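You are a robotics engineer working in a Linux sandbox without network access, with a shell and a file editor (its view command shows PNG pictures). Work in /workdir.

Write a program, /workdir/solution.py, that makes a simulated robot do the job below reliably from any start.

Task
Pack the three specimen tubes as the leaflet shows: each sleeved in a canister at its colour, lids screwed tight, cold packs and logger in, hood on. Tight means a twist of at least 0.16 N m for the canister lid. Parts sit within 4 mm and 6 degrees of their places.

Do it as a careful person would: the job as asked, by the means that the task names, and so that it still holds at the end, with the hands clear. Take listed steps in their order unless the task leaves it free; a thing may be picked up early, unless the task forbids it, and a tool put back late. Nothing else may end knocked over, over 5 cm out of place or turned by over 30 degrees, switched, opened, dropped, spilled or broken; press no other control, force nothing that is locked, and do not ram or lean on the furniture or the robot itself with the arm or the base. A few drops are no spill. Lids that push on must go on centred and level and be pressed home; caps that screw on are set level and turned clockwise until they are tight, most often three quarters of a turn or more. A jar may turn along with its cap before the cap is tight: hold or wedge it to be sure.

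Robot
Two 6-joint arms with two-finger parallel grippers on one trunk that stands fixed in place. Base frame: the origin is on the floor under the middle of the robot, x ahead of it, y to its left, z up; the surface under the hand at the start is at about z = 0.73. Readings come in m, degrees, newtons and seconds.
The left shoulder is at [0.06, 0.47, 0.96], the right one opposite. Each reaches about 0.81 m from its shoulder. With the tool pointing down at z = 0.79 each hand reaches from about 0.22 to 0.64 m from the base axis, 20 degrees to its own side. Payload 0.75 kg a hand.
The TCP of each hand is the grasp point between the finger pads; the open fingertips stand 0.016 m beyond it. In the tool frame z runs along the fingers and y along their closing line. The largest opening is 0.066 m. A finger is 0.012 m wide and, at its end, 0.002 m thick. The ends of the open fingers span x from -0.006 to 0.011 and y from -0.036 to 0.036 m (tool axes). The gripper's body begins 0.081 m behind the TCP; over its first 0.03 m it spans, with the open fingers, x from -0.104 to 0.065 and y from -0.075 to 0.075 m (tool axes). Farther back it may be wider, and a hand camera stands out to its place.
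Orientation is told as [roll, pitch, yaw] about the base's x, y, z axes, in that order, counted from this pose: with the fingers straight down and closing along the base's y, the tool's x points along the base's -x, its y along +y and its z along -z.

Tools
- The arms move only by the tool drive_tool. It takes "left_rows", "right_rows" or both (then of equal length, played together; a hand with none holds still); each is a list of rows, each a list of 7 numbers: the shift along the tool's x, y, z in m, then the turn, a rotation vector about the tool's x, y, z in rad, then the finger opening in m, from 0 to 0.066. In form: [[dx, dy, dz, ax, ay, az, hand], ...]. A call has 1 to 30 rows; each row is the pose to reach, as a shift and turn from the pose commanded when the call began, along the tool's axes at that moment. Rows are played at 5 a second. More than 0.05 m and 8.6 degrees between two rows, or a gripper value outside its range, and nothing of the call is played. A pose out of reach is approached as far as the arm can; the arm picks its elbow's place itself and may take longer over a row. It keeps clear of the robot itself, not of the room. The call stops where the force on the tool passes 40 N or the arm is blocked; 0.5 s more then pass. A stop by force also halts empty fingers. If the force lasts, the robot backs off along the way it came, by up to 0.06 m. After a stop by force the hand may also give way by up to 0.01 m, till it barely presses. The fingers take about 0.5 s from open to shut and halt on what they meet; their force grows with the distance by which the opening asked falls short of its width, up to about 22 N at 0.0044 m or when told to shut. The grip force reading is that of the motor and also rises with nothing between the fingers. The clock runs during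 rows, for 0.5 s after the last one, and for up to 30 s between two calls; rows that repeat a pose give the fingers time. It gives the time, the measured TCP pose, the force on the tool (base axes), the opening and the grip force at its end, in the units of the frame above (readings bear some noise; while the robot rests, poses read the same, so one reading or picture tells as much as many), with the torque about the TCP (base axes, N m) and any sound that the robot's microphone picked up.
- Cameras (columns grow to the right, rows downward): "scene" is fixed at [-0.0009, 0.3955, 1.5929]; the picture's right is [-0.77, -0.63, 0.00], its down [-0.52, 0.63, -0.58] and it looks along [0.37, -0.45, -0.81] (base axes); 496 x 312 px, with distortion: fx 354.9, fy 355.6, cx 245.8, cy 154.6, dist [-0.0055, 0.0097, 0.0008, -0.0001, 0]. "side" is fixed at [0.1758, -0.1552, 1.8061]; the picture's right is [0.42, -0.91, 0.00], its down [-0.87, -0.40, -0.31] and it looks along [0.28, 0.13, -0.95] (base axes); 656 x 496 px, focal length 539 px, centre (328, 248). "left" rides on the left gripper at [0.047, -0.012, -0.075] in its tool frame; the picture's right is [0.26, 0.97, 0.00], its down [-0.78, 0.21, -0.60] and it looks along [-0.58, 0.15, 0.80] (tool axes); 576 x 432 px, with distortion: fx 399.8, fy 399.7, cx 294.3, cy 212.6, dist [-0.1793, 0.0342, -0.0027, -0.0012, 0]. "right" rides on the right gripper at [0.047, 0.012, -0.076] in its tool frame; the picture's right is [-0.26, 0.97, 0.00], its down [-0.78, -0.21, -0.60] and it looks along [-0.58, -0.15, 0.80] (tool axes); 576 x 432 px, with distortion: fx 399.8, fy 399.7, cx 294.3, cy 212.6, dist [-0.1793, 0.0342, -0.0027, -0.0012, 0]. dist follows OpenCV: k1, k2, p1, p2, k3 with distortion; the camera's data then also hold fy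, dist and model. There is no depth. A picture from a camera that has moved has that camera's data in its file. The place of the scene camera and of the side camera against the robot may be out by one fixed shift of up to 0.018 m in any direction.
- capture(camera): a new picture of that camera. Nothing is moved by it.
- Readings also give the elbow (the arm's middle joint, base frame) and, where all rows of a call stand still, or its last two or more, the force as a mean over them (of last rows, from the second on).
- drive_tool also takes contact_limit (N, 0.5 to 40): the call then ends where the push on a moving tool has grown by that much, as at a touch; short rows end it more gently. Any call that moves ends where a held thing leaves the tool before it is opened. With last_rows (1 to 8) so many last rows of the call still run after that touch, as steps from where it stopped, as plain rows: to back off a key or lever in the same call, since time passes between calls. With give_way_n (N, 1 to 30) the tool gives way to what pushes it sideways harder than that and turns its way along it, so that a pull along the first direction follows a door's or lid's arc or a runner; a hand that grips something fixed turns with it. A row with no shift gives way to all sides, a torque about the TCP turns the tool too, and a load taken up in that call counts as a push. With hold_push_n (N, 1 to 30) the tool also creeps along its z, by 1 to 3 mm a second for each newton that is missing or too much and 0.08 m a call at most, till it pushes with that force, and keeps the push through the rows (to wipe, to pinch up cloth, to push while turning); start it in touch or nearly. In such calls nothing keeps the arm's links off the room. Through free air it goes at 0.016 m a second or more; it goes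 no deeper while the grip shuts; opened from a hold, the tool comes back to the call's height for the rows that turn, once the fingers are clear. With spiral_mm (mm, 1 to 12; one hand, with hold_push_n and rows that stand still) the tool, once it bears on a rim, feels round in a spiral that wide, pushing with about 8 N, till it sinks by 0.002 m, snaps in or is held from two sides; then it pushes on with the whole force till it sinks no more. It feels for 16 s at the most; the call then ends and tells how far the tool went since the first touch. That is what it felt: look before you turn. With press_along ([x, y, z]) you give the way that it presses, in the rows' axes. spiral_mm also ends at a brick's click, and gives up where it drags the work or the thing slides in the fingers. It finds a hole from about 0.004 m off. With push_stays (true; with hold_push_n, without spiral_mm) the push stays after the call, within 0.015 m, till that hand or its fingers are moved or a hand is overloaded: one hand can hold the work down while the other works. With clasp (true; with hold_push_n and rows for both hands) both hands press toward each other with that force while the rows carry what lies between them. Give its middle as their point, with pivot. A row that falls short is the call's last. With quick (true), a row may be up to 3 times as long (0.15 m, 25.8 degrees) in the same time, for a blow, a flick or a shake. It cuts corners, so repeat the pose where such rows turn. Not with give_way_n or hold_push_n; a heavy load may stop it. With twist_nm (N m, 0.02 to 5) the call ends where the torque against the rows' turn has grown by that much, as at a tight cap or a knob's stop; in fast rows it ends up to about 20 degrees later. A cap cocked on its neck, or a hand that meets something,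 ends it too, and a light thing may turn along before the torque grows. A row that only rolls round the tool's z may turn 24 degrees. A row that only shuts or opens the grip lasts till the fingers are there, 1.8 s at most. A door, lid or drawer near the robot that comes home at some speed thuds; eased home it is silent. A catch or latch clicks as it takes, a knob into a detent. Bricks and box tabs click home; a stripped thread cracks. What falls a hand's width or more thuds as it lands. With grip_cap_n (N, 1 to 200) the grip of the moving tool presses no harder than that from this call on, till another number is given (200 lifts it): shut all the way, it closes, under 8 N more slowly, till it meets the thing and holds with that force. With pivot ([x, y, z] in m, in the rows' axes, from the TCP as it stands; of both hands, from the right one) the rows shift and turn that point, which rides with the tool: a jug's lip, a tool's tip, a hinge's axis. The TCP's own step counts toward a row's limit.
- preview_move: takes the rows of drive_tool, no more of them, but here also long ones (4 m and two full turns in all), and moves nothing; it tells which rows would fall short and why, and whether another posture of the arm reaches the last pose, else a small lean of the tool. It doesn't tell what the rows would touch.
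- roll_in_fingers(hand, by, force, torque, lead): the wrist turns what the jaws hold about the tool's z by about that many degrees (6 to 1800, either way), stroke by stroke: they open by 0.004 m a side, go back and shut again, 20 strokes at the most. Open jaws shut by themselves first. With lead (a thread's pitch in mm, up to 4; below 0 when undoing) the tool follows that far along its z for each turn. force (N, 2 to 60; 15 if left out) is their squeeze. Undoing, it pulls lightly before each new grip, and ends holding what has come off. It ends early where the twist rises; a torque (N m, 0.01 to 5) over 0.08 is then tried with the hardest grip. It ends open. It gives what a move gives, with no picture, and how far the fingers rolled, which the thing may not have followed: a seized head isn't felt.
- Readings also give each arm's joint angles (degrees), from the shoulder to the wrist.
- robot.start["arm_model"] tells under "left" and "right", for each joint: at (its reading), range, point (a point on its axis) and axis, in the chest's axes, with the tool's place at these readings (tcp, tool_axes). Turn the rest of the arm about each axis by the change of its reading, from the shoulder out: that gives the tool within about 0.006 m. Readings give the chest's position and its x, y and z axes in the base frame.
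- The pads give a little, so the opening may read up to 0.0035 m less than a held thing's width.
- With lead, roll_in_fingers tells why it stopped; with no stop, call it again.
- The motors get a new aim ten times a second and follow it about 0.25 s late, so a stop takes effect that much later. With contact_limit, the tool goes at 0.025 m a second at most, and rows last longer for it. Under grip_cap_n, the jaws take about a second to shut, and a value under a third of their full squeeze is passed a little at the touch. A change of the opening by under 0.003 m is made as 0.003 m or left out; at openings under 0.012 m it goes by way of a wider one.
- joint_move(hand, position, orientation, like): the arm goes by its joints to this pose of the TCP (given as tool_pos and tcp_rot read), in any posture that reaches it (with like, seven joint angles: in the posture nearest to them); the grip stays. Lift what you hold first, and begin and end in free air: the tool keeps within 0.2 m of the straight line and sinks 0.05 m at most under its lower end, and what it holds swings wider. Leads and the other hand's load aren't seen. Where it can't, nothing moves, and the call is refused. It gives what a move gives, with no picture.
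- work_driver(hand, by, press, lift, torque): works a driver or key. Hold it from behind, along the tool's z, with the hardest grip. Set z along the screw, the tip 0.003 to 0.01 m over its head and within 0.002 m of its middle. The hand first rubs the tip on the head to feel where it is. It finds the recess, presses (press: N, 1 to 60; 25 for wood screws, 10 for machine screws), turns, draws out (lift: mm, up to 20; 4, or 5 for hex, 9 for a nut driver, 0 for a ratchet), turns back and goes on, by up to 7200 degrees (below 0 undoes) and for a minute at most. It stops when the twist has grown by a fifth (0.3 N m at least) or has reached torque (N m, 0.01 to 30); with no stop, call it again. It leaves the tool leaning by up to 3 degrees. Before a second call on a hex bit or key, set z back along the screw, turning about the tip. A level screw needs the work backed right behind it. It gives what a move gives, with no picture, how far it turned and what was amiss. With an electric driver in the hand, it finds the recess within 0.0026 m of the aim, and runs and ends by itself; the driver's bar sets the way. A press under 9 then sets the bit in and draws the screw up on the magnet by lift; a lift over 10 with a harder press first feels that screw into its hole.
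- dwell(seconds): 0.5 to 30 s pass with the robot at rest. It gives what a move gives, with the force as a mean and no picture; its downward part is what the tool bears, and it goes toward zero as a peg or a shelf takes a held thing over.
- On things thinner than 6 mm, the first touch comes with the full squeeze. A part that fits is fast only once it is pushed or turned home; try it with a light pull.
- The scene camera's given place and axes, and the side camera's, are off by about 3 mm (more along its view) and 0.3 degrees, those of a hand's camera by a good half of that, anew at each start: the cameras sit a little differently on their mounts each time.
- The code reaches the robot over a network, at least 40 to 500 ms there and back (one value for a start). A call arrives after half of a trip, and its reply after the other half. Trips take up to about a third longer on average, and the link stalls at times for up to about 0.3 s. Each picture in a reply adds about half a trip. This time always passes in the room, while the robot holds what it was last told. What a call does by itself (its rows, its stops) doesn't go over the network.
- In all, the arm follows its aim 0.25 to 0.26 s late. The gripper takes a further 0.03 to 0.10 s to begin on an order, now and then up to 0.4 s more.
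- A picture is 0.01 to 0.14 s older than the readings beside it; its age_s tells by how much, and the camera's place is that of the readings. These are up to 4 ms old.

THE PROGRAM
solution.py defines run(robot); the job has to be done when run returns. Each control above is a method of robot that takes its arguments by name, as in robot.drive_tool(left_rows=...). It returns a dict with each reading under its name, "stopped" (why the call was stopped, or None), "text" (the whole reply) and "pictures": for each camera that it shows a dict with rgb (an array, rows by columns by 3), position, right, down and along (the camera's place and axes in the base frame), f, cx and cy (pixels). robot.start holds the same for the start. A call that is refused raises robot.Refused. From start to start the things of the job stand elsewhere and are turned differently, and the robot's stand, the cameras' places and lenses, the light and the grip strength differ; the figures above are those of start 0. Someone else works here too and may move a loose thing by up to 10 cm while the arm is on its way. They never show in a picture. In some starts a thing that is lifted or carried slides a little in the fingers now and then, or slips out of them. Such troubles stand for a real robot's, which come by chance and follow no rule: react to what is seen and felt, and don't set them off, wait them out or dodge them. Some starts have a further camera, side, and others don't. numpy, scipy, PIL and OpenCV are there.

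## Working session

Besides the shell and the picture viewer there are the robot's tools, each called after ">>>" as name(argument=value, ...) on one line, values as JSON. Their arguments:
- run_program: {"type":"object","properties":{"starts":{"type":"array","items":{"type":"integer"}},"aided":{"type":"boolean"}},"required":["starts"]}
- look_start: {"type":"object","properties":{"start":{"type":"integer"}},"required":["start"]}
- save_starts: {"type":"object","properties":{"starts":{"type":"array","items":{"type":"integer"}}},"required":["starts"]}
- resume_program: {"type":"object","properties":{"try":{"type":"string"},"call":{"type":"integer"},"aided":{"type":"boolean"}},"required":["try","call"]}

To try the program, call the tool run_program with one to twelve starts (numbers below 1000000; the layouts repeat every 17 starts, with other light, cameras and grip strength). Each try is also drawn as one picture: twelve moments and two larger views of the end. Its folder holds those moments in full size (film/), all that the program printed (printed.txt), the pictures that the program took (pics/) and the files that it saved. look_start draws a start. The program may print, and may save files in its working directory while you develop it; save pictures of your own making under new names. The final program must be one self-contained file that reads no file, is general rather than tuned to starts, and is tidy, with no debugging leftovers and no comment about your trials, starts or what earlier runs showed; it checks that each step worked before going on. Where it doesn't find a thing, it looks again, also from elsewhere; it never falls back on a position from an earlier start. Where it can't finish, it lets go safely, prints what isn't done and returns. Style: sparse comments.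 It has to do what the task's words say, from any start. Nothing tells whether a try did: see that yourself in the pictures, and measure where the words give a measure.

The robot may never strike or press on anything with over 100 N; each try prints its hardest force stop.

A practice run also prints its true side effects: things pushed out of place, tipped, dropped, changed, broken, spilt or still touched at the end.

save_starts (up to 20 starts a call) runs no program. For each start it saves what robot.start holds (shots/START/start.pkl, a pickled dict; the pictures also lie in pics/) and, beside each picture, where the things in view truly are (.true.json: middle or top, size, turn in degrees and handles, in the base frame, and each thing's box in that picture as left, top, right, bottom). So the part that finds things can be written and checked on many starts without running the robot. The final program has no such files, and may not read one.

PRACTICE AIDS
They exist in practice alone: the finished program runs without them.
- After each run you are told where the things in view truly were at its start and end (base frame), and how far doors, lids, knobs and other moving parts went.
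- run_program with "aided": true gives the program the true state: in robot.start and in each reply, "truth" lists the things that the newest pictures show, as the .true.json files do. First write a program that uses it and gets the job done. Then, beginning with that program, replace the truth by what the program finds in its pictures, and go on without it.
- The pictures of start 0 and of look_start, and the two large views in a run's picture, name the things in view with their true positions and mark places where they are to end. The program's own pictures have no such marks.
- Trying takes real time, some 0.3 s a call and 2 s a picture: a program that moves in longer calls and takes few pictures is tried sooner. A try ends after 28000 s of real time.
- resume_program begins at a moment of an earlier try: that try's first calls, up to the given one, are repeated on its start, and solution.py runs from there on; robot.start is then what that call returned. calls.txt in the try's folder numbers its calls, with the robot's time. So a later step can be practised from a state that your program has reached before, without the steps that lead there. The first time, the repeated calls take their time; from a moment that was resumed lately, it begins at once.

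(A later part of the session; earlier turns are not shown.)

```bash
cd /workdir && ls && wc -l src/*.py
```

```text
G.json
a.txt
b.txt
build.py
cal1.pkl
cal1.py
cal2.py
cal3.py
cal4.py
cal5.py
dev.py
dry.py
fake.py
fe.py
fz.py
geo0.py
kin.pkl
mont.py
n.sh
old_a_kin.py
old_b_shape.py
pics
probe.py
rp.py
runs
shots
solution.py
src
start0
sv.pkl
sv.py
sv2.py
sv3.py
t.py
t2.py
tlib.py
up.py
v
x1.py
x2.py
x3.py
z2.py
  188 src/a_kin.py
  303 src/b_shape.py
  173 src/c_model.py
  223 src/d_arm.py
  359 src/e_see.py
  384 src/f_plan.py
  358 src/g_job.py
   63 src/z_dev.py
 2051 total
```

```bash
cd /workdir && cat x3.py && cat src/g_job.py
```

```text
def main(robot):
    J = Packer(robot); J.survey(); tray = J.sight.tray
    c = J.bring(CANISTER, Goal(seat(POCKETS[1], CANISTER, TRAY_FLOOR), .035, .012, tray))
    o = np.array([t['centre'] for t in robot.start['truth'] if 'logger' in t['name']][0]) - (-.155, -.06, .046)
    tl = np.array([t['centre'] for t in robot.start['truth'] if 'lid' in t['name']][0]) - o
    lid = J.bring(LID, Goal(seat(c.at[:2] / MM, LID, 80), .042, 0, c, snug=.011), lambda p: norm(p.at - tl))
    for squeeze, twist in [(8, .25)] * 5 + [(8, 2), (12, 2), (16, 2), (200, 2)]:
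        arm, tools = J.planner.stroke(lid); arm.opening = FULL_OPEN
        J.move(arm, arm.solve(shifted(tools[0], .03 * EZ))); pic = J.sight.look(arm); T = lid.T
        m = J.sight.merit(lid, [pic], SEATED); tr = [(t['centre'], t['yaw'], t['tilt']) for t in robot.log[-1][2].get('truth', []) if 'lid' in t['name']]
        tools = shifted(tools, (lid.at - T[:3, 3]) * (1, 1, 0)); arm.settle(tools[0]); arm.set_fingers(0, squeeze); w = arm.width; R0 = arm.tool(); m0 = arm.moment
        st = arm.play(arm.solve(shifted(tools, -.004 * EZ)), twist_nm=twist); rep = robot.log[-1][2]
        note('STROKE', squeeze, twist, arm.name, 'tilt %.0f' % (between(tools[0][:3, 2], -EZ) / DEG), len(tools) * 6 - 6, 'before z %.1f' % (lid.at[2] / MM), tr, 'w %.1f g %.1f' % (w / MM, rep[arm.name + '_grip_force']), mmdeg(gap(arm.tool(), R0)), m0, arm.moment, st, [l for l in rep['text'].split('\n') if not l.startswith(('left_', 'right_', 'chest', 'clock'))])
        arm.set_fingers(FULL_OPEN); arm.glide(shifted(arm.tool(), .03 * EZ))
    for p in sorted(SLOTS, key=lambda p: -p[1])[:2]:
        J.bring(PACK, Goal(seat(p, PACK, TRAY_FLOOR, ACROSS), .035, .02, tray, True), lambda p: abs(p.T[2, 2]))
    J.bring(LOGGER, Goal(seat(LOGGER_SLOT, LOGGER, TRAY_FLOOR, ACROSS), .035, .02, tray))
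    hood = [p for p in J.sight.parts if p.kind is HOOD][0]
    if hood.T[1, 0] > 0: hood.T = hood.T @ pose(R=rz(math.pi))
    J.bring(HOOD, Goal(seat((0, 0), HOOD, LEDGE, ACROSS), .09, 0, tray, snug=.015))
    for a in J.arms: J.park(a)
run = recorded(main)


# ---------------------------------------------------------------- looking about and moving

SIDES = (np.array([[-0.22, 0.15], [0.12, 0.49]]), np.array([[-0.25, -0.53], [0.08, -0.05]]))
NEEDED = {LID: 3, CANISTER: 3, SLEEVE: 3, **{kind: 1 for kind in TUBES.values()}, HOOD: 1, PACK: 4, LOGGER: 1}


def from_direction(direction, distance):
    """A taste for views along a direction and from a distance."""
    return lambda views, far, q: 6 * between(views, unit(direction)) ** 2 + ((far - distance) / 0.1) ** 2


def check(stopped):
    if stopped:
        raise Setback(stopped)


class Scout:
    """Moves the arms through free air and finds the parts."""

    def __init__(self, robot):
        self.robot = robot
        world, score = find_bench(Picture(robot.start['pictures']['scene']))
        self.arms = self.left, self.right = [Arm(robot, name, world) for name in ('left', 'right')]
        self.left.other, self.right.other = self.right, self.left
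        self.sight = Sight()
        self.planner = Planner(self.sight, self.arms)
        self.missing = []

    def move(self, arm, goal, may_ask=True):
        """Goes to joint angles through free air; it may ask the other arm to make room."""
        if np.isnan(goal).any():
            raise Setback(f'out of the {arm.name} arm\'s reach')
        if np.array_equal(goal, arm.q):
            return
        arm.regain_track()
        rows = self.planner.route(arm, goal)
        if rows is None and may_ask:
            self.move(arm.other, arm.other.home, False)
            rows = self.planner.route(arm, goal)
        if rows is None:
            raise Setback(f'no free way for the {arm.name} arm')
        note('move', arm.name, len(rows), goal / DEG)  #dev
        check(arm.play(rows, free=True))

    def park(self, arm):
        if norm(arm.q - arm.home) > 0.1:
            self.move(arm, arm.home)

    def view(self, arm, target, taste):
        q = next(self.planner.vantages(arm, target, taste), None)
        if q is None:
            raise Setback(f'no view for the {arm.name} hand')
        if not arm.part:
            arm.opening = FULL_OPEN
        self.move(arm, q)
        return self.sight.look(arm)

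    def calibrate(self, arm):
        """Looks at the tray with the wrist in several postures."""
        pics = []
        for q4, q5, q6 in ((0, 80, 50), (35, 70, 10), (-25, 60, 100), (0, 100, -10), (20, 90, 80), (-30, 80, 30)):
            wrist = vec(q4 * -arm.side, q5, q6 * -arm.side) * DEG

            def taste(views, far, q):
                return (2 * between(views, -EZ) ** 2 + ((far - 0.28) / 0.1) ** 2
                        + 2 * norm((q[..., 3:] - wrist) * (1, 1.5, 0.8)) ** 2)

            pics.append(self.view(arm, vec(-0.02, 0.03 * arm.side, 0.05), taste))
            note('calibrate', arm.name, pics[-1].sure, round(pics[-1].support, 2), arm.q / DEG)  #dev
            if sum(pic.sure for pic in pics) == 4:
                return [pic for pic in pics if pic.sure]
        raise Setback(f'the {arm.name} camera does not find the tray')

    def scan(self, box, slant=vec(0, 0, 0), arm=None):
        """Pictures from above that between them show all of an area."""
        cells = grid(*(np.linspace(a, b, int((b - a) / 0.03) + 2) for a, b in box.T), [0.04])
        around = cells[:, None] + grid((-0.025, 0.025), (-0.025, 0.025), [0])
        near = norm(cells[:, None] - cells) < 0.1
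        need, pics = np.ones(len(cells)), []
        while len(pics) < 7 and (near @ need).max() > (2.5 if pics else 0):
            k = (near @ need * need).argmax()
            target = np.average(cells, 0, near[k] * need)
            hand = arm or (self.left if target[1] > 0 else self.right)
            pic = self.view(hand, target, from_direction(slant - EZ, 0.35))
            eye = pic.T[:3, 3]
            hidden = trace(pic.screens, eye, unit(around.reshape(-1, 3) - eye))[2].reshape(-1, 4) >= 0
            need[(pic.within(pic.project(around)) & ~hidden).all(1)] = 0
            need[near[k]] *= 0.7
            pics.append(pic)
        return pics

    def lack(self, kind):
        return NEEDED[kind] - sum(part.kind is kind for part in self.sight.parts)

    def hunt(self, kinds, pics, box=ZONE):
        """Adds the parts that are lacking: first those in their racks, then standing ones, then lying ones."""
        for stage, kind in itertools.product(range(3), kinds):
            ups = (None, kind.ups[:1], kind.ups[1:])[stage]
            if self.lack(kind) and ups != ():
                found = (self.sight.hunt(kind, self.lack(kind), pics, ups, box) if stage else
                         self.sight.hunt_at_home(kind, self.lack(kind), pics))
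                for part in found:
                    part.pics = pics
                    note('found', kind.name, show(part.T), round(part.merit, 2))  #dev

    def survey(self):
        """Calibrates both arms and finds what there is; returns the colours of the pockets."""
        self.park(self.left)
        of_tray, pics = [], []
        for arm, side in ((self.right, SIDES[1]), (self.left, SIDES[0])):
            of_tray += self.calibrate(arm)
            pics += self.scan(side, arm=arm)
            self.park(arm)
        labels = self.sight.read_labels(of_tray)
        self.hunt(NEEDED, pics)
        self.search(ZONE)
        self.planner.unseen = []
        return labels

    def search(self, box):
        """Looks for lacking parts in an area, then all over the bench and from other directions."""
        for area, slant in ((box, vec(0, 0, 0)), (ZONE, vec(0.3, 0, 0)), (ZONE, vec(-0.1, 0.3, 0))):
            for half in (np.clip(area, (-1, -0.02), (1, 1)), np.clip(area, (-1, -1), (1, 0.02))):
                lacking = [kind for kind in NEEDED if self.lack(kind)]
                if lacking and np.ptp(half[:, 1]) > 0.04:
                    note('search', [kind.name for kind in lacking], half.ravel())  #dev
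                    self.hunt(lacking, self.scan(half, slant), half + [[-0.03], [0.03]])

    def lose(self, part):
        note('lose', part.kind.name, show(part.T))  #dev
        self.sight.parts.remove(part)
        self.missing.append(part)

    def find_again(self):
        while self.missing:
            box = np.clip(self.missing[0].at[:2] + [[-0.12], [0.12]], *ZONE)
            self.planner.unseen = [Body(slab(*(box.T / MM), 0, 100, SLATE))]
            try:
                self.search(box)
            finally:
                self.planner.unseen = []
            self.missing = []


# ---------------------------------------------------------------- handling the parts

SQUEEZE = {SLEEVE: 10}
SEATED = covariance((1, 1, 3), 1.5)
NUDGED = covariance((0.8, 0.8, 0.2), (0.15, 0.15, 0.4))


def held_doubt(tool, part):
    """How a part may sit in the fingers: it slides along the pads and pivots between them."""
    R = tool[:3, :3]
    J = np.hstack([np.vstack([R, 0 * R]), twists(R.T, tool[:3, 3], part.at)])
    return J @ covariance((2.5, 1.2, 2.5), (1.2, 4, 1.5)) @ J.T


def seat(place, kind, floor, R=EYE):
    return pose(vec(*place, floor) * MM + kind.half * EZ, R)


class Packer(Scout):
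    def grasp(self, arm, part, way):
        """Shuts the fingers and checks that the part is between them."""
        stopped = arm.set_fingers(0, SQUEEZE.get(part.kind, 200))
        note('grasp', part.kind.name, round(arm.width / MM, 1), stopped)  #dev
        if not -0.007 < arm.width - way.width < 0.003:
            arm.set_fingers(way.opening)
            return False
        tool = arm.tool()
        part.T = shifted(part.T, tool[:3, 1] * (tool[:3, 1] @ (tool[:3, 3] - part.at)))
        arm.take(part)
        return True

    def measure(self, arm, pics):
        """Finds from pictures how the part sits in the hand; returns how far its foot was from where it was thought."""
        part, tool = arm.part, arm.tool()
        before = part.T
        starts = [shifted(turned(before, tool[:3, 3], rot(tool[:3, 1] * pivot * DEG)), -slide * MM * EZ)
                  for pivot, slide in ((0, 0), (0, 7), (10, 0), (-10, 0), (0, 14), (20, 4), (-20, 4))]
        merit = self.sight.best_fit(part, pics, starts, held_doubt(tool, part))
        note('measure', part.kind.name, len(pics), round(merit, 2), part.seen, mmdeg(gap(part.T, before)), show(part.T))  #dev
        if merit < 0.2:
            part.T = before
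        arm.take(part)
        return norm(apply(part.T - before, -part.kind.half * EZ))

    def pick(self, part, way):
        arm, planned = way.arm, part.T
        arm.opening = way.opening
        back = self.planner.way_back(arm, way.T @ way.grip, way.opening, part)
        self.move(arm, arm.solve(back))
        pic = self.sight.look(arm)
        merit = self.sight.merit(part, [pic], covariance((3, 3, 1), (1, 1, 4)))
        moved = gap(part.T, planned)
        note('pick', part.kind.name, arm.name, round(merit, 2), part.seen, mmdeg(moved), show(part.T))  #dev
        if merit < 0.25:
            part.T = planned
            self.lose(part)
            raise Setback(f'the {part.kind.name} is no longer where it was')
        for other in self.sight.gone(pic):
            self.lose(other)
        if self.missing:
            raise Setback('something has been moved')
        T = part.T @ inv(planned) @ way.T @ way.grip
        check(arm.glide(T, 0.01, free=True))
        note('at grip', mmdeg(gap(arm.tool(), T)))  #dev
        if not self.grasp(arm, part, way):
            arm.glide(back)
            self.lose(part)
            raise Setback(f'missed the {part.kind.name}')
        check(arm.glide(shifted(T, (way.goal.depth + HOVER) * EZ), 0.01))
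        self.measure(arm, [self.sight.look(arm)])

    def hand_over(self, part, way):
        giver, taker = way.arm.other, way.arm
        self.move(giver, giver.solve(way.T @ inv(giver.hold)))
        taker.opening = way.opening
        self.move(taker, taker.solve(backed(part.T @ way.grip, 0.06)))
        pics = [self.sight.look(taker), self.sight.look(giver)]
        self.measure(giver, pics)
        back = taker.tool()
        check(taker.glide(part.T @ way.grip, 0.008, free=True))
        if not self.grasp(taker, part, way):
            taker.glide(back)
            raise Setback(f'missed the {part.kind.name} in the other hand')
        giver.give_up()
        giver.set_fingers(giver.width + 0.014)
        check(giver.glide(backed(giver.tool(), 0.06)))
        self.measure(taker, [self.sight.look(taker), self.sight.look(giver)])

    def post_watcher(self, arm, target, postures):
        """Brings the other hand's camera to where it sees target from the side; False if it can't get there."""
        closing = unit(arm.tool()[:3, 1] * (1, 1, 0))
        watcher = arm.other

        def taste(views, far, q):
            across = 1 - (unit(views * (1, 1, 0)) @ closing) ** 2
            return 8 * (between(views, -EZ) - 55 * DEG) ** 2 + 1.2 * across + ((far - 0.2) / 0.1) ** 2

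        watcher.opening = FULL_OPEN
        bodies = [body for q in postures for body in arm.bodies(q)]
        for q in self.planner.vantages(watcher, target, taste, bodies):
            if q is watcher.q or self.planner.route(watcher, q) is not None:
                self.move(watcher, q, False)
                return True
        return False

    def put(self, part, way):
        arm, goal, kind = way.arm, way.goal, part.kind
        base, planned = goal.inside, goal.inside and goal.inside.T
        mouth = apply(goal.T, (goal.snug - kind.half) * EZ)

        def slip():
            """How far the mouth of the hole lies from where the goal has it."""
            return (apply(base.T @ inv(planned), mouth) - mouth) * (1, 1, 0) if base else np.zeros(3)

        def tool_at(height, aside=0):
            """The tool's pose with the part so high above its seat."""
            return shifted(way.T, (height - way.rise) * goal.way_out(way.T) + slip() + aside) @ inv(arm.hold)

        def sinks(height, aside=0):
            stopped = arm.glide(tool_at(height, aside), 0.005)
            short = arm.miss(tool_at(height, aside), apply(arm.hold, -kind.half * EZ))
            note('  down to', round(height / MM), 'miss', short / MM, arm.force, stopped)  #dev
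            if stopped and not arm.holds():
                raise Setback(stopped)
            return not stopped and short[2] > -0.006

        def enters(aside):
            check(arm.settle(tool_at(goal.snug + 0.006, aside), apply(arm.hold, -kind.half * EZ)))
            return sinks(max(way.rise, goal.snug - 0.013), aside)

        hover = goal.depth + HOVER
        self.move(arm, arm.solve(tool_at(hover)))
        postures = [arm.q, arm.solve(tool_at(way.rise)), arm.solve(backed(tool_at(way.rise), 0.04))]
        eyes = [arm] + [arm.other] * bool(base and self.post_watcher(arm, mouth + 0.015 * EZ, postures))
        note('put', kind.name, arm.name, len(eyes), show(way.T), 'rise', round(way.rise / MM), 'tilt', round(between(tool_at(0)[:3, 2], -EZ) / DEG))  #dev
        for attempt in range(3):
            for _ in range(3):
                pics = [self.sight.look(eye) for eye in eyes]
                if base:
                    self.sight.follow(base, pics, NUDGED)
                    note('  inside', show(base.T))  #dev
                if self.measure(arm, pics) < 0.003:
                    break
                check(arm.glide(tool_at(hover), free=True))
            around = 0.0018 * rz((np.arange(4) * 90 + 45 * attempt) * DEG)[:, :, 0]
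            if any(enters(aside) for aside in [0, *around[:4 * attempt]]):
                if way.rise >= goal.snug - 0.013 or sinks(way.rise):
                    break
            check(arm.glide(tool_at(hover)))
            arm.regain_track()
        else:
            raise Setback(f'the {kind.name} does not go in')
        self.let_go(arm, way.opening)
        pics = [self.sight.look(eye) for eye in eyes]
        seated = pose(goal.T[:3, 3] + slip(), levelled(way.T, EZ)[:3, :3])
        starts = [shifted(seated, height * EZ) for height in np.arange(0, way.rise + 0.012, 0.007)]
        merit = self.sight.best_fit(part, pics, starts, SEATED)
        note('left', kind.name, round(merit, 2), part.seen, mmdeg(gap(part.T, seated)))  #dev
        if merit < 0.3:
            self.lose(part)
            raise Setback(f'the {kind.name} is not where it was left')

    def let_go(self, arm, opening):
        part = arm.part
        arm.set_fingers(opening)
        arm.give_up()
        check(arm.glide(self.planner.way_back(arm, arm.tool(), opening, part)))

    def recover(self):
        """After a setback: notes what has left the fingers, and lifts the hands clear."""
        for arm in self.arms:
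            if arm.part and not arm.holds():
                part = arm.part
                arm.give_up()
                self.lose(part)
            if arm.adrift:
                T = self.planner.raised(arm, arm.q, 0.05)
                if T is not None:
                    arm.glide(T)

    def bring(self, kind, goal, rank=lambda part: abs(part.at[1])):
        """Takes a loose part of a kind to a goal."""
        part, barred, setbacks = None, [], 0
        for _ in range(24):
            plan = Plan()
            try:
                self.find_again()
                loose = sorted((p for p in self.sight.parts if p.kind is kind and not p.placed), key=rank)
                for part in [part] if part in loose else loose:
                    plan = self.planner.plan(part, goal, barred)
                    if plan.take:
                        break
                else:
                    raise Setback(f'no {kind.name} can be brought')
                note('plan', kind.name, round(plan.cost, 1), 'held' * bool(part.holder), 'meet' if plan.meet else 'goal' if plan.leave.goal is goal else 'spot')  #dev
                if not part.holder:
                    self.pick(part, plan.take)
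                elif plan.meet:
                    self.hand_over(part, plan.meet)
                else:
                    self.put(part, plan.leave)
                    if plan.leave.goal is goal:
                        part.placed = True
                        return part
            except Setback as setback:
                note('SETBACK', setback)  #dev
                setbacks += 1
                barred += [plan.take] * bool(plan.take)
                self.recover()
                if setbacks > 5:
                    raise
        raise Setback(f'the {kind.name} could not be brought')
```

```bash
cd /workdir && cat src/a_kin.py src/b_shape.py
```

```text
"""Packs three specimen tubes into the shipper, in the order of the leaflet.

The world frame has its origin on the table under the middle of the tray. Lengths are in m, except in the shapes.
"""
import functools
import itertools
import math

import cv2
import numpy as np
from scipy.spatial.transform import Rotation

DEG, MM = math.pi / 180, 0.001
EYE = np.eye(3)
EX, EY, EZ = EYE


class Setback(Exception):
    """A step did not work and may be tried again."""


# ---------------------------------------------------------------- geometry

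def vec(*a):
    return np.array(a, float)


def norm(v):
    return np.sqrt(np.sum(np.square(v), -1))


def unit(v):
    return v / np.maximum(norm(v), 1e-12)[..., None]


def spin(axis, angle):
    R = np.zeros(np.shape(angle) + (3, 3))
    i, j = (axis + 1) % 3, (axis + 2) % 3
    R[..., axis, axis] = 1
    R[..., i, i] = R[..., j, j] = np.cos(angle)
    R[..., j, i], R[..., i, j] = np.sin(angle), -np.sin(angle)
    return R


def rx(angle):
    return spin(0, angle)


def ry(angle):
    return spin(1, angle)


def rz(angle):
    return spin(2, angle)


def rot(v):
    return cv2.Rodrigues(np.asarray(v, float))[0]


def rotvec(R):
    return Rotation.from_matrix(R).as_rotvec()


def between(a, b):
    return np.arccos(np.clip(np.sum(a * b, -1), -1, 1))


def pose(p=(0, 0, 0), R=EYE):
    T = np.zeros(np.broadcast_shapes(np.shape(p)[:-1], np.shape(R)[:-2]) + (4, 4))
    T[..., :3, :3], T[..., :3, 3], T[..., 3, 3] = R, p, 1
    return T


def inv(T):
    R = T[..., :3, :3].swapaxes(-1, -2)
    return pose(-(R @ T[..., :3, 3:])[..., 0], R)


def apply(T, pts):
    if np.ndim(pts) == 1:
        return T[..., :3, :3] @ pts + T[..., :3, 3]
    return pts @ T[..., :3, :3].swapaxes(-1, -2) + T[..., None, :3, 3]


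def shifted(T, d):
    return pose(T[..., :3, 3] + d, T[..., :3, :3])


def backed(T, distance):
    return shifted(T, -distance * T[..., :3, 2])


def nudged(T, d):
    """T shifted by d[:3] and turned by d[3:] about its own origin, in world axes."""
    return pose(T[:3, 3] + d[:3], rot(d[3:]) @ T[:3, :3])


def gap(A, B):
    """The nudge that takes B to A."""
    return np.r_[A[:3, 3] - B[:3, 3], rotvec(A[:3, :3] @ B[:3, :3].T)]


def turned(T, centre, R):
    return pose(centre - R @ centre, R) @ T


def levelled(T, axis):
    """T turned the shortest way until its given axis points up."""
    up = T[:3, :3] @ axis
    return nudged(T, np.r_[0, 0, 0, unit(np.cross(up, EZ)) * between(up, EZ)])


def grid(*axes):
    return np.stack(np.meshgrid(*axes, indexing='ij'), -1).reshape(-1, len(axes))


# ---------------------------------------------------------------- arm kinematics, in the shoulder's frame

DOWN = np.diag([-1.0, 1, -1])
FLANGE = np.array([[0.0, 0, 1], [0, 1, 0], [-1, 0, 0]])
UPPER, FORE, TOOL = vec(0.06, 0, 0.3), 0.3, 0.1998
UPPER_LEN, UPPER_LEAN = norm(UPPER), math.atan2(0.06, 0.3)
Q_LOW = vec(-110, -75, -57.5, -160, 10, -160) * DEG
Q_HIGH = vec(110, 69.3, 80, 160, 114, 160) * DEG


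def from_rpy(rpy):
    r, p, y = np.asarray(rpy) * DEG
    return rz(y) @ ry(p) @ rx(r) @ DOWN


def to_rpy(R):
    return Rotation.from_matrix(R @ DOWN).as_euler('xyz', degrees=True)


def chain(q):
    """Tool pose, a point on each joint's axis, and these axes."""
    R1 = rz(q[..., 0])
    R2 = R1 @ ry(q[..., 1])
    R3 = R2 @ ry(q[..., 2])
    R4 = R3 @ rx(q[..., 3])
    R5 = R4 @ ry(q[..., 4])
    R = R5 @ rx(q[..., 5]) @ FLANGE
    elbow = R2 @ UPPER
    wrist = elbow + FORE * R3[..., 0]
    points = np.stack([0 * elbow, 0 * elbow, elbow, wrist, wrist, wrist], -2)
    axes = np.stack([R1[..., 2], R1[..., 1], R1[..., 1], R3[..., 0], R4[..., 1], R5[..., 0]], -2)
    return pose(wrist + TOOL * R[..., 2], R), points, axes


def fk(q):
    return chain(q)[0]


def twists(axes, points, at):
    """How a pose at the point at is nudged by turns about these axes."""
    return np.vstack([np.cross(axes, at - points).T, axes.T])


def ik(T):
    """Joint angles with the elbow up; nan out of reach."""
    w = T[..., :3, 3] - TOOL * T[..., :3, 2]
    d = norm(w)
    with np.errstate(invalid='ignore'):
        lift = np.arccos((UPPER_LEN ** 2 + d * d - FORE ** 2) / (2 * UPPER_LEN * d))
        bend = np.arccos((d * d - UPPER_LEN ** 2 - FORE ** 2) / (2 * UPPER_LEN * FORE))
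    q1 = np.arctan2(w[..., 1], w[..., 0])
    q2 = np.arctan2(norm(w[..., :2]), w[..., 2]) - lift - UPPER_LEAN
    q3 = bend + UPPER_LEAN - math.pi / 2
    M = ry(-q2 - q3) @ rz(-q1) @ T[..., :3, :3] @ FLANGE.T
    return np.stack([q1, q2, q3, np.arctan2(M[..., 1, 0], -M[..., 2, 0]), np.arccos(np.clip(M[..., 0, 0], -1, 1)),
                     np.arctan2(M[..., 0, 1], M[..., 0, 2])], -1)


def weight_torques(q, load):
    """Torque of the arm's own weight and of a load (kg) on each joint."""
    T, points, axes = chain(q)
    elbow, wrist = points[..., 2, :], points[..., 3, :]
    masses = ((0.8, 0.7 * elbow, 2), (0.75, 0.45 * elbow + 0.55 * wrist, 3), (0.1, wrist + 0.04 * T[..., :3, 2], 5),
              (0.65, apply(T, vec(-0.025, 0, -0.1)), 6), (load, T[..., :3, 3], 6))
    return sum(np.sum(axes * np.cross(at[..., None, :] - points, -9.81 * mass * EZ), -1) * (np.arange(6) < joints)
               for mass, at, joints in masses)


def leaning(heading, tilt, roll=0.0):
    """Tool axes with the fingers pointing toward heading, tilt off the vertical."""
    return rz(heading) @ ry(-tilt) @ DOWN @ rz(roll)


# ---------------------------------------------------------------- shapes, built from convex solids (sizes in mm)

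def rect(lx, ly, x=0.0, y=0.0, cut=0.0):
    a, b = lx / 2, ly / 2
    ring = [(a, -b), (a, b), (-a, b), (-a, -b)]
    if cut:
        ring = [(a, cut - b), (a, b - cut), (a - cut, b), (cut - a, b),
                (-a, b - cut), (-a, cut - b), (cut - a, -b), (a - cut, -b)]
    return np.array(ring) + (x, y)


def circle(d, x=0.0, y=0.0):
    t = np.arange(32) * math.pi / 16
    return np.c_[np.cos(t), np.sin(t)] * d / 2 * 1.003 + (x, y)


class Solid:
    """A convex frustum from the outline low at z0 to the outline high at z1."""

    def __init__(self, low, z0, z1, top, wall=None, high=None, edges='blw'):
        high = low if high is None else high
        n = len(low)
        self.low = np.c_[low, np.full(n, z0)] / 1000
        self.high = np.c_[high, np.full(n, z1)] / 1000
        self.round, self.edges = n > 16, edges
        side = unit(np.cross(np.roll(self.low, -1, 0) - self.low, self.high - self.low))
        self.normals = np.vstack([side, EZ, -EZ])
        self.offsets = np.r_[np.sum(side * self.low, 1), z1 / 1000, -z0 / 1000]
        self.top = vec(*top)
        self.wall = self.top * 0.55 if wall is None else vec(*wall)
        self.corners = np.vstack([self.low, self.high])
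        self.middle, self.half = (self.corners.max(0) + self.corners.min(0)) / 2, np.ptp(self.corners, axis=0) / 2

    def span(self, eye, dirs):
        """Where rays enter and leave, and through which faces."""
        slope = dirs @ self.normals.T
        slope[np.abs(slope) < 1e-9] = 1e-9
        t = (self.offsets - self.normals @ eye) / slope
        enter, leave = np.where(slope < 0, t, -9.0), np.where(slope > 0, t, 9.0)
        i, j, k = enter.argmax(1), leave.argmin(1), np.arange(len(t))
        return enter[k, i], leave[k, j], i, j

    def distance(self, pts):
        """Signed distance of points from the box or cylinder round the solid."""
        d = np.abs(pts - self.middle)
        if self.round:
            d = np.stack([norm(d[..., :2]) - self.half[0], d[..., 2] - self.half[2]], -1)
        else:
            d = d - self.half
        return norm(np.maximum(d, 0)) + np.minimum(d.max(-1), 0)

    def lines(self, eye):
        """Edges as pairs of end points; b, l and w in edges stand for bottom, lid and wall."""
        out = [np.stack([ring, np.roll(ring, -1, 0)], 1)
               for ring, key in ((self.low, 'b'), (self.high, 'l')) if key in self.edges]
        if 'w' in self.edges and not self.round:
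            out.append(np.stack([self.low, self.high], 1))
        elif 'w' in self.edges:
            a, b = self.low.mean(0), self.high.mean(0)
            ra, rb = norm(self.low[0] - a) / 1.003, norm(self.high[0] - b) / 1.003
            d = eye - a
            c = (ra + (rb - ra) * d[2] / (b[2] - a[2])) / max(math.hypot(d[0], d[1]), 1e-9)
            if abs(c) < 1:
                for sign in (1, -1):
                    e = rz(math.atan2(d[1], d[0]) + sign * math.acos(c))[:, 0]
                    out.append(np.array([[a + ra * e, b + rb * e]]))
        return out


class Shape:
    """Solids less holes."""

    def __init__(self, solids, holes=()):
        self.solids, self.holes = list(solids), list(holes)
        self.corners = np.vstack([s.corners for s in self.solids])
        self.lo, self.hi = self.corners.min(0), self.corners.max(0)
        self.middle = (self.lo + self.hi) / 2
        self.radius = norm(self.corners - self.middle).max()
        self.round = any(s.round for s in self.solids)

    def trace(self, T, eye, dirs):
        """Distance (inf for a miss) and colour of what unit rays meet."""
        far, colour = np.full(len(dirs), np.inf), np.zeros((len(dirs), 3))
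        eye, dirs = (eye - T[:3, 3]) @ T[:3, :3], dirs @ T[:3, :3]
        safe = np.where(np.abs(dirs) < 1e-9, 1e-9, dirs)
        a, b = (self.lo - eye) / safe, (self.hi - eye) / safe
        rays = np.flatnonzero(np.maximum(a, b).min(1) > np.maximum(np.minimum(a, b).max(1), 0))
        if not len(rays):
            return far, colour
        parts, n = self.solids + self.holes, len(self.solids)
        enter, leave, first, last = map(np.array, zip(*(s.span(eye, dirs[rays]) for s in parts)))
        t = np.vstack([enter[:n], leave[n:]])
        good = (enter < leave) & (t > 0.004)
        if self.holes:
            inside = (enter[None] < t[:, None] + 1e-6) & (t[:, None] + 1e-6 < leave[None])
            good &= inside[:, :n].any(1) & ~inside[:, n:].any(1)
        t = np.where(good, t, np.inf)
        best = t.argmin(0)
        far[rays] = t.min(0)
        for k in np.unique(best):
            m, s = best == k, parts[k]
            up = (s.normals[first[k, m]] if k < n else -s.normals[last[k, m]]) @ T[2, :3]
            colour[rays[m]] = s.wall + np.clip(up, -0.3, 1)[:, None] * (s.top - s.wall)
        return far, colour

    def lines(self, T, eye):
        eye = (eye - T[:3, 3]) @ T[:3, :3]
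        found = [g for s in self.solids + self.holes for g in s.lines(eye)]
        return apply(T, np.vstack(found)) if found else np.zeros((0, 2, 3))


class Body:
    """A shape at a pose; slop is how far its edges may lie from the model's, None for a mere occluder."""

    def __init__(self, shape, T=pose(), slop=None):
        self.shape, self.T, self.slop = shape, T, slop

    @property
    def at(self):
        return self.T[:3, 3]


def clearance(pts, radii, bodies, limit=0.05):
    """Least distance of each set of spheres from the bodies, up to limit."""
    least = np.full(pts.shape[:-1], limit)
    for body in bodies:
        local = (pts - body.T[:3, 3]) @ body.T[:3, :3]
        near = np.maximum(body.shape.lo - local, local - body.shape.hi).max(-1) - radii < limit
        if near.any():
            d = np.min([solid.distance(local[near]) for solid in body.shape.solids], 0)
            least[near] = np.minimum(least[near], d - np.broadcast_to(radii, near.shape)[near])
    return least.min(-1)


def trace(bodies, eye, dirs):
    """Distance, colour and index of the nearest body along each ray (-1 for none)."""
    far, colour, who = np.full(len(dirs), np.inf), np.zeros((len(dirs), 3)), np.full(len(dirs), -1)
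    for k, body in enumerate(bodies):
        to = apply(body.T, body.shape.middle) - eye
        rays = np.flatnonzero(to @ to - np.maximum(dirs @ to, 0) ** 2 < body.shape.radius ** 2)
        if len(rays):
            t, c = body.shape.trace(body.T, eye, dirs[rays])
            m = t < far[rays]
            far[rays[m]], colour[rays[m]], who[rays[m]] = t[m], c[m], k
    return far, colour, who


# ---------------------------------------------------------------- pictures

TONE_AXES = np.array([[1 / 3, 1 / 3, 1 / 3], [1.0, -1.0, 0.0], [0.5, 0.5, -1.0]])


def tone(rgb):
    """Log brightness and two log colour ratios."""
    return np.log(np.maximum(rgb, 0) + 20.0) @ TONE_AXES.T


class Picture:
    def __init__(self, data):
        self.rgb = np.ascontiguousarray(data['rgb'], np.uint8)
        self.h, self.w = self.rgb.shape[:2]
        self.f = vec(data['f'], data.get('fy', data['f']))
        self.c = vec(data['cx'], data['cy'])
        self.dist = np.asarray(data.get('dist', np.zeros(5)), float)
        u, _, vt = np.linalg.svd(np.array([data['right'], data['down'], data['along']], float).T)
        self.read = pose(data['position'], u @ vt)
        self.T = self.read
        self.screens, self.mask = [], None

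    def bend(self, xy):
        k1, k2, p1, p2, k3 = self.dist
        x, y = xy[..., 0], xy[..., 1]
        r = x * x + y * y
        g = 1 + r * (k1 + r * (k2 + r * k3))
        return np.stack([x * g + 2 * p1 * x * y + p2 * (r + 2 * x * x),
                         y * g + p1 * (r + 2 * y * y) + 2 * p2 * x * y], -1)

    def project(self, pts, T=None):
        """Pixels of points; far outside the picture for what lies beside or behind the camera."""
        T = self.T if T is None else T
        p = (pts - T[:3, 3]) @ T[:3, :3]
        xy = p[..., :2] / np.maximum(p[..., 2:], 1e-4)
        wild = (np.abs(xy).max(-1) > 1.25) | (p[..., 2] < 0.01)
        return np.where(wild[..., None], -999.0, self.bend(np.clip(xy, -2, 2)) * self.f + self.c)

    def rays(self, uv):
        want = (np.asarray(uv, float) - self.c) / self.f
        xy = want.copy()
        for _ in range(10):
            xy += want - self.bend(xy)
        d = np.c_[xy, np.ones(len(xy))]
        return unit(d) @ self.T[:3, :3].T

    def within(self, uv, margin=2):
        u, v = uv[..., 0], uv[..., 1]
        return (u > margin) & (u < self.w - 1 - margin) & (v > margin) & (v < self.h - 1 - margin)

    def sample(self, uv, image=None):
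        """Colours at pixels given as rows by columns by 2."""
        uv = uv.astype(np.float32)
        return cv2.remap(self.rgb if image is None else image, uv[..., 0], uv[..., 1],
                         cv2.INTER_LINEAR, borderMode=cv2.BORDER_REPLICATE).astype(np.float32)


class Outline:
    """Points on the edges of the chosen bodies that should show in a picture, with the colour step across each."""

    def __init__(self, pic, bodies, chosen, pitch=5.0):
        eye = pic.T[:3, 3]
        pts, along, owner = [], [], []
        for body in chosen:
            ends = body.shape.lines(body.T, eye)
            d = ends[:, 1] - ends[:, 0]
            mid = ends.mean(1) - eye
            seen = norm(np.cross(d, mid)) / np.maximum(norm(mid), 0.05) ** 2 * pic.f[0]
            total = np.r_[0, np.cumsum(seen / pitch)]
            at = np.arange(0.5, total[-1])
            i = np.searchsorted(total, at) - 1
            pts.append(ends[i, 0] + d[i] * ((at - total[i]) / (total[i + 1] - total[i]))[:, None])
            along.append(unit(d[i]))
            owner.append(np.full(len(i), bodies.index(body)))
        self.pts, along, self.owner = map(np.concatenate, (pts, along, owner))
        self.uv = pic.project(self.pts)
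        self.normal = unit((pic.project(self.pts + 1e-4 * along) - self.uv)[:, ::-1] * (-1, 1))
        self.keep(pic.within(self.uv, 4))
        n = len(self.pts)
        rays = pic.rays(np.vstack([self.uv + s * self.normal for s in (-0.7, 0.7, -2.0, 2.0)]))
        far, colour, who = trace(bodies, eye, rays)
        far, who, shade = far.reshape(4, n), who.reshape(4, n), tone(colour).reshape(4, n, 3)
        reach = norm(self.pts - eye)
        slack = 0.0015 + 3 * reach / pic.f[0]
        slop = np.array([b.slop for b in bodies] + [0.0], float)
        self.scale = pic.f[0] / reach
        self.blur = np.hypot(slop[self.owner] * self.scale, 0.6)
        self.step = shade[1] - shade[0]
        self.sides, self.inner = shade[2:].transpose(1, 0, 2), (who[2:] == self.owner).T
        mine = who[:2] == self.owner
        slack = slack + mine * np.array([b.shape.round for b in bodies])[self.owner] * np.sqrt(0.05 / self.scale)
        own = mine & (np.abs(far[:2] - reach) < slack)
        clean = norm(shade[3] - shade[2] - self.step) < 0.8 * norm(self.step)
        self.keep(own.any(0) & (far[:2] > reach - slack).all(0) & ~np.isnan(slop[who]).any(0) & clean
                  & (norm(self.step) > 0.16))

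    def __len__(self):
        return len(self.pts)

    def keep(self, mask):
        for name, value in vars(self).items():
            setattr(self, name, value[mask])

    def search(self, pic, reach):
        """For each point the offsets (px) of edges across it and how well each matches."""
        offsets = np.arange(-int(reach) - 2, int(reach) + 2.1, 0.5)
        line = self.uv[:, None] + offsets[None, :, None] * self.normal[:, None]
        tangent = self.normal[:, None, ::-1] * (1, -1)
        rgb = sum(pic.sample(line + s * tangent) for s in (-1.5, 0, 1.5)) / 3
        shade = tone(rgb)
        step = shade[:, 8:] - shade[:, :-8]
        size, want = norm(step), norm(self.step)[:, None]
        agree = np.einsum('nkc,nc->nk', step, self.step) / (size * want + 1e-9)
        match = np.clip(size / (0.1 + 0.3 * want), 0, 1) ** 2 * np.clip(0.4 + 0.6 * agree, 0.03, 1) ** 2
        root = np.sqrt(rgb + 4)
        slope = norm(root[:, 5:-1] - root[:, 1:-5])
        a, b, c = slope[:, :-2], slope[:, 1:-1], slope[:, 2:]
        match = np.where((b >= a) & (b > c) & pic.within(line[:, 4:-4]), match, 0)
        where = offsets[4:-4] + 0.25 * np.clip((c - a) / (2 * b - a - c + 1e-9), -1, 1)
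        best = np.argsort(-match, axis=1)[:, :6]
        self.found, self.match = np.take_along_axis(where, best, 1), np.take_along_axis(match, best, 1)

    def pull(self, at, spread):
        """Offset from at to the edge that each point most likely belongs to, and the trust in it."""
        miss = self.found - at[:, None]
        like = self.match * np.exp(-0.5 * (miss / spread[:, None]) ** 2)
        total = like.sum(1) + 1e-12
        return (like * miss).sum(1) / total, like.max(1) / (total + 0.15)

    def rates(self, pic, centre):
        """Pixels along the normal for a nudge of the points about centre."""
        g = np.sum((pic.project(self.pts + 1e-5 * EYE[:, None]) - self.uv) * self.normal, 2).T / 1e-5
        return np.c_[g, np.cross(self.pts - centre, g)]


def align(terms, prior, offset, doubt):
    """The nudge that lays outlines on their edges, the information in them and the support of each point.

    terms are (outline, rates, picture); the pose is offset from where prior (an information matrix) has it,
    and doubt (a covariance) is how far off it may be.
    """
    spreads = [np.sqrt(np.einsum('ni,ij,nj->n', J, doubt, J)) for _, J, _ in terms]
    for (outline, _, pic), spread in zip(terms, spreads):
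        outline.search(pic, min(40, 4 + 2.5 * np.percentile(spread, 80)))
    d = np.zeros(6)
    for share in (1, 0.7, 0.5, 0.35, 0.25, 0.2):
        A, b = np.zeros((6, 6)), -prior @ (offset + d)
        for (outline, J, _), spread in zip(terms, spreads):
            width = np.hypot(share * spread, outline.blur)
            miss, trust = outline.pull(J @ d, 1.3 * width)
            w = trust / width ** 2 / 6
            A, b = A + J.T @ (J * w[:, None]), b + J.T @ (w * miss)
        d += np.linalg.solve(A + prior, b)
    return d, A, np.concatenate([o.pull(J @ d, 0.5 + o.blur)[1] for o, J, _ in terms])
```

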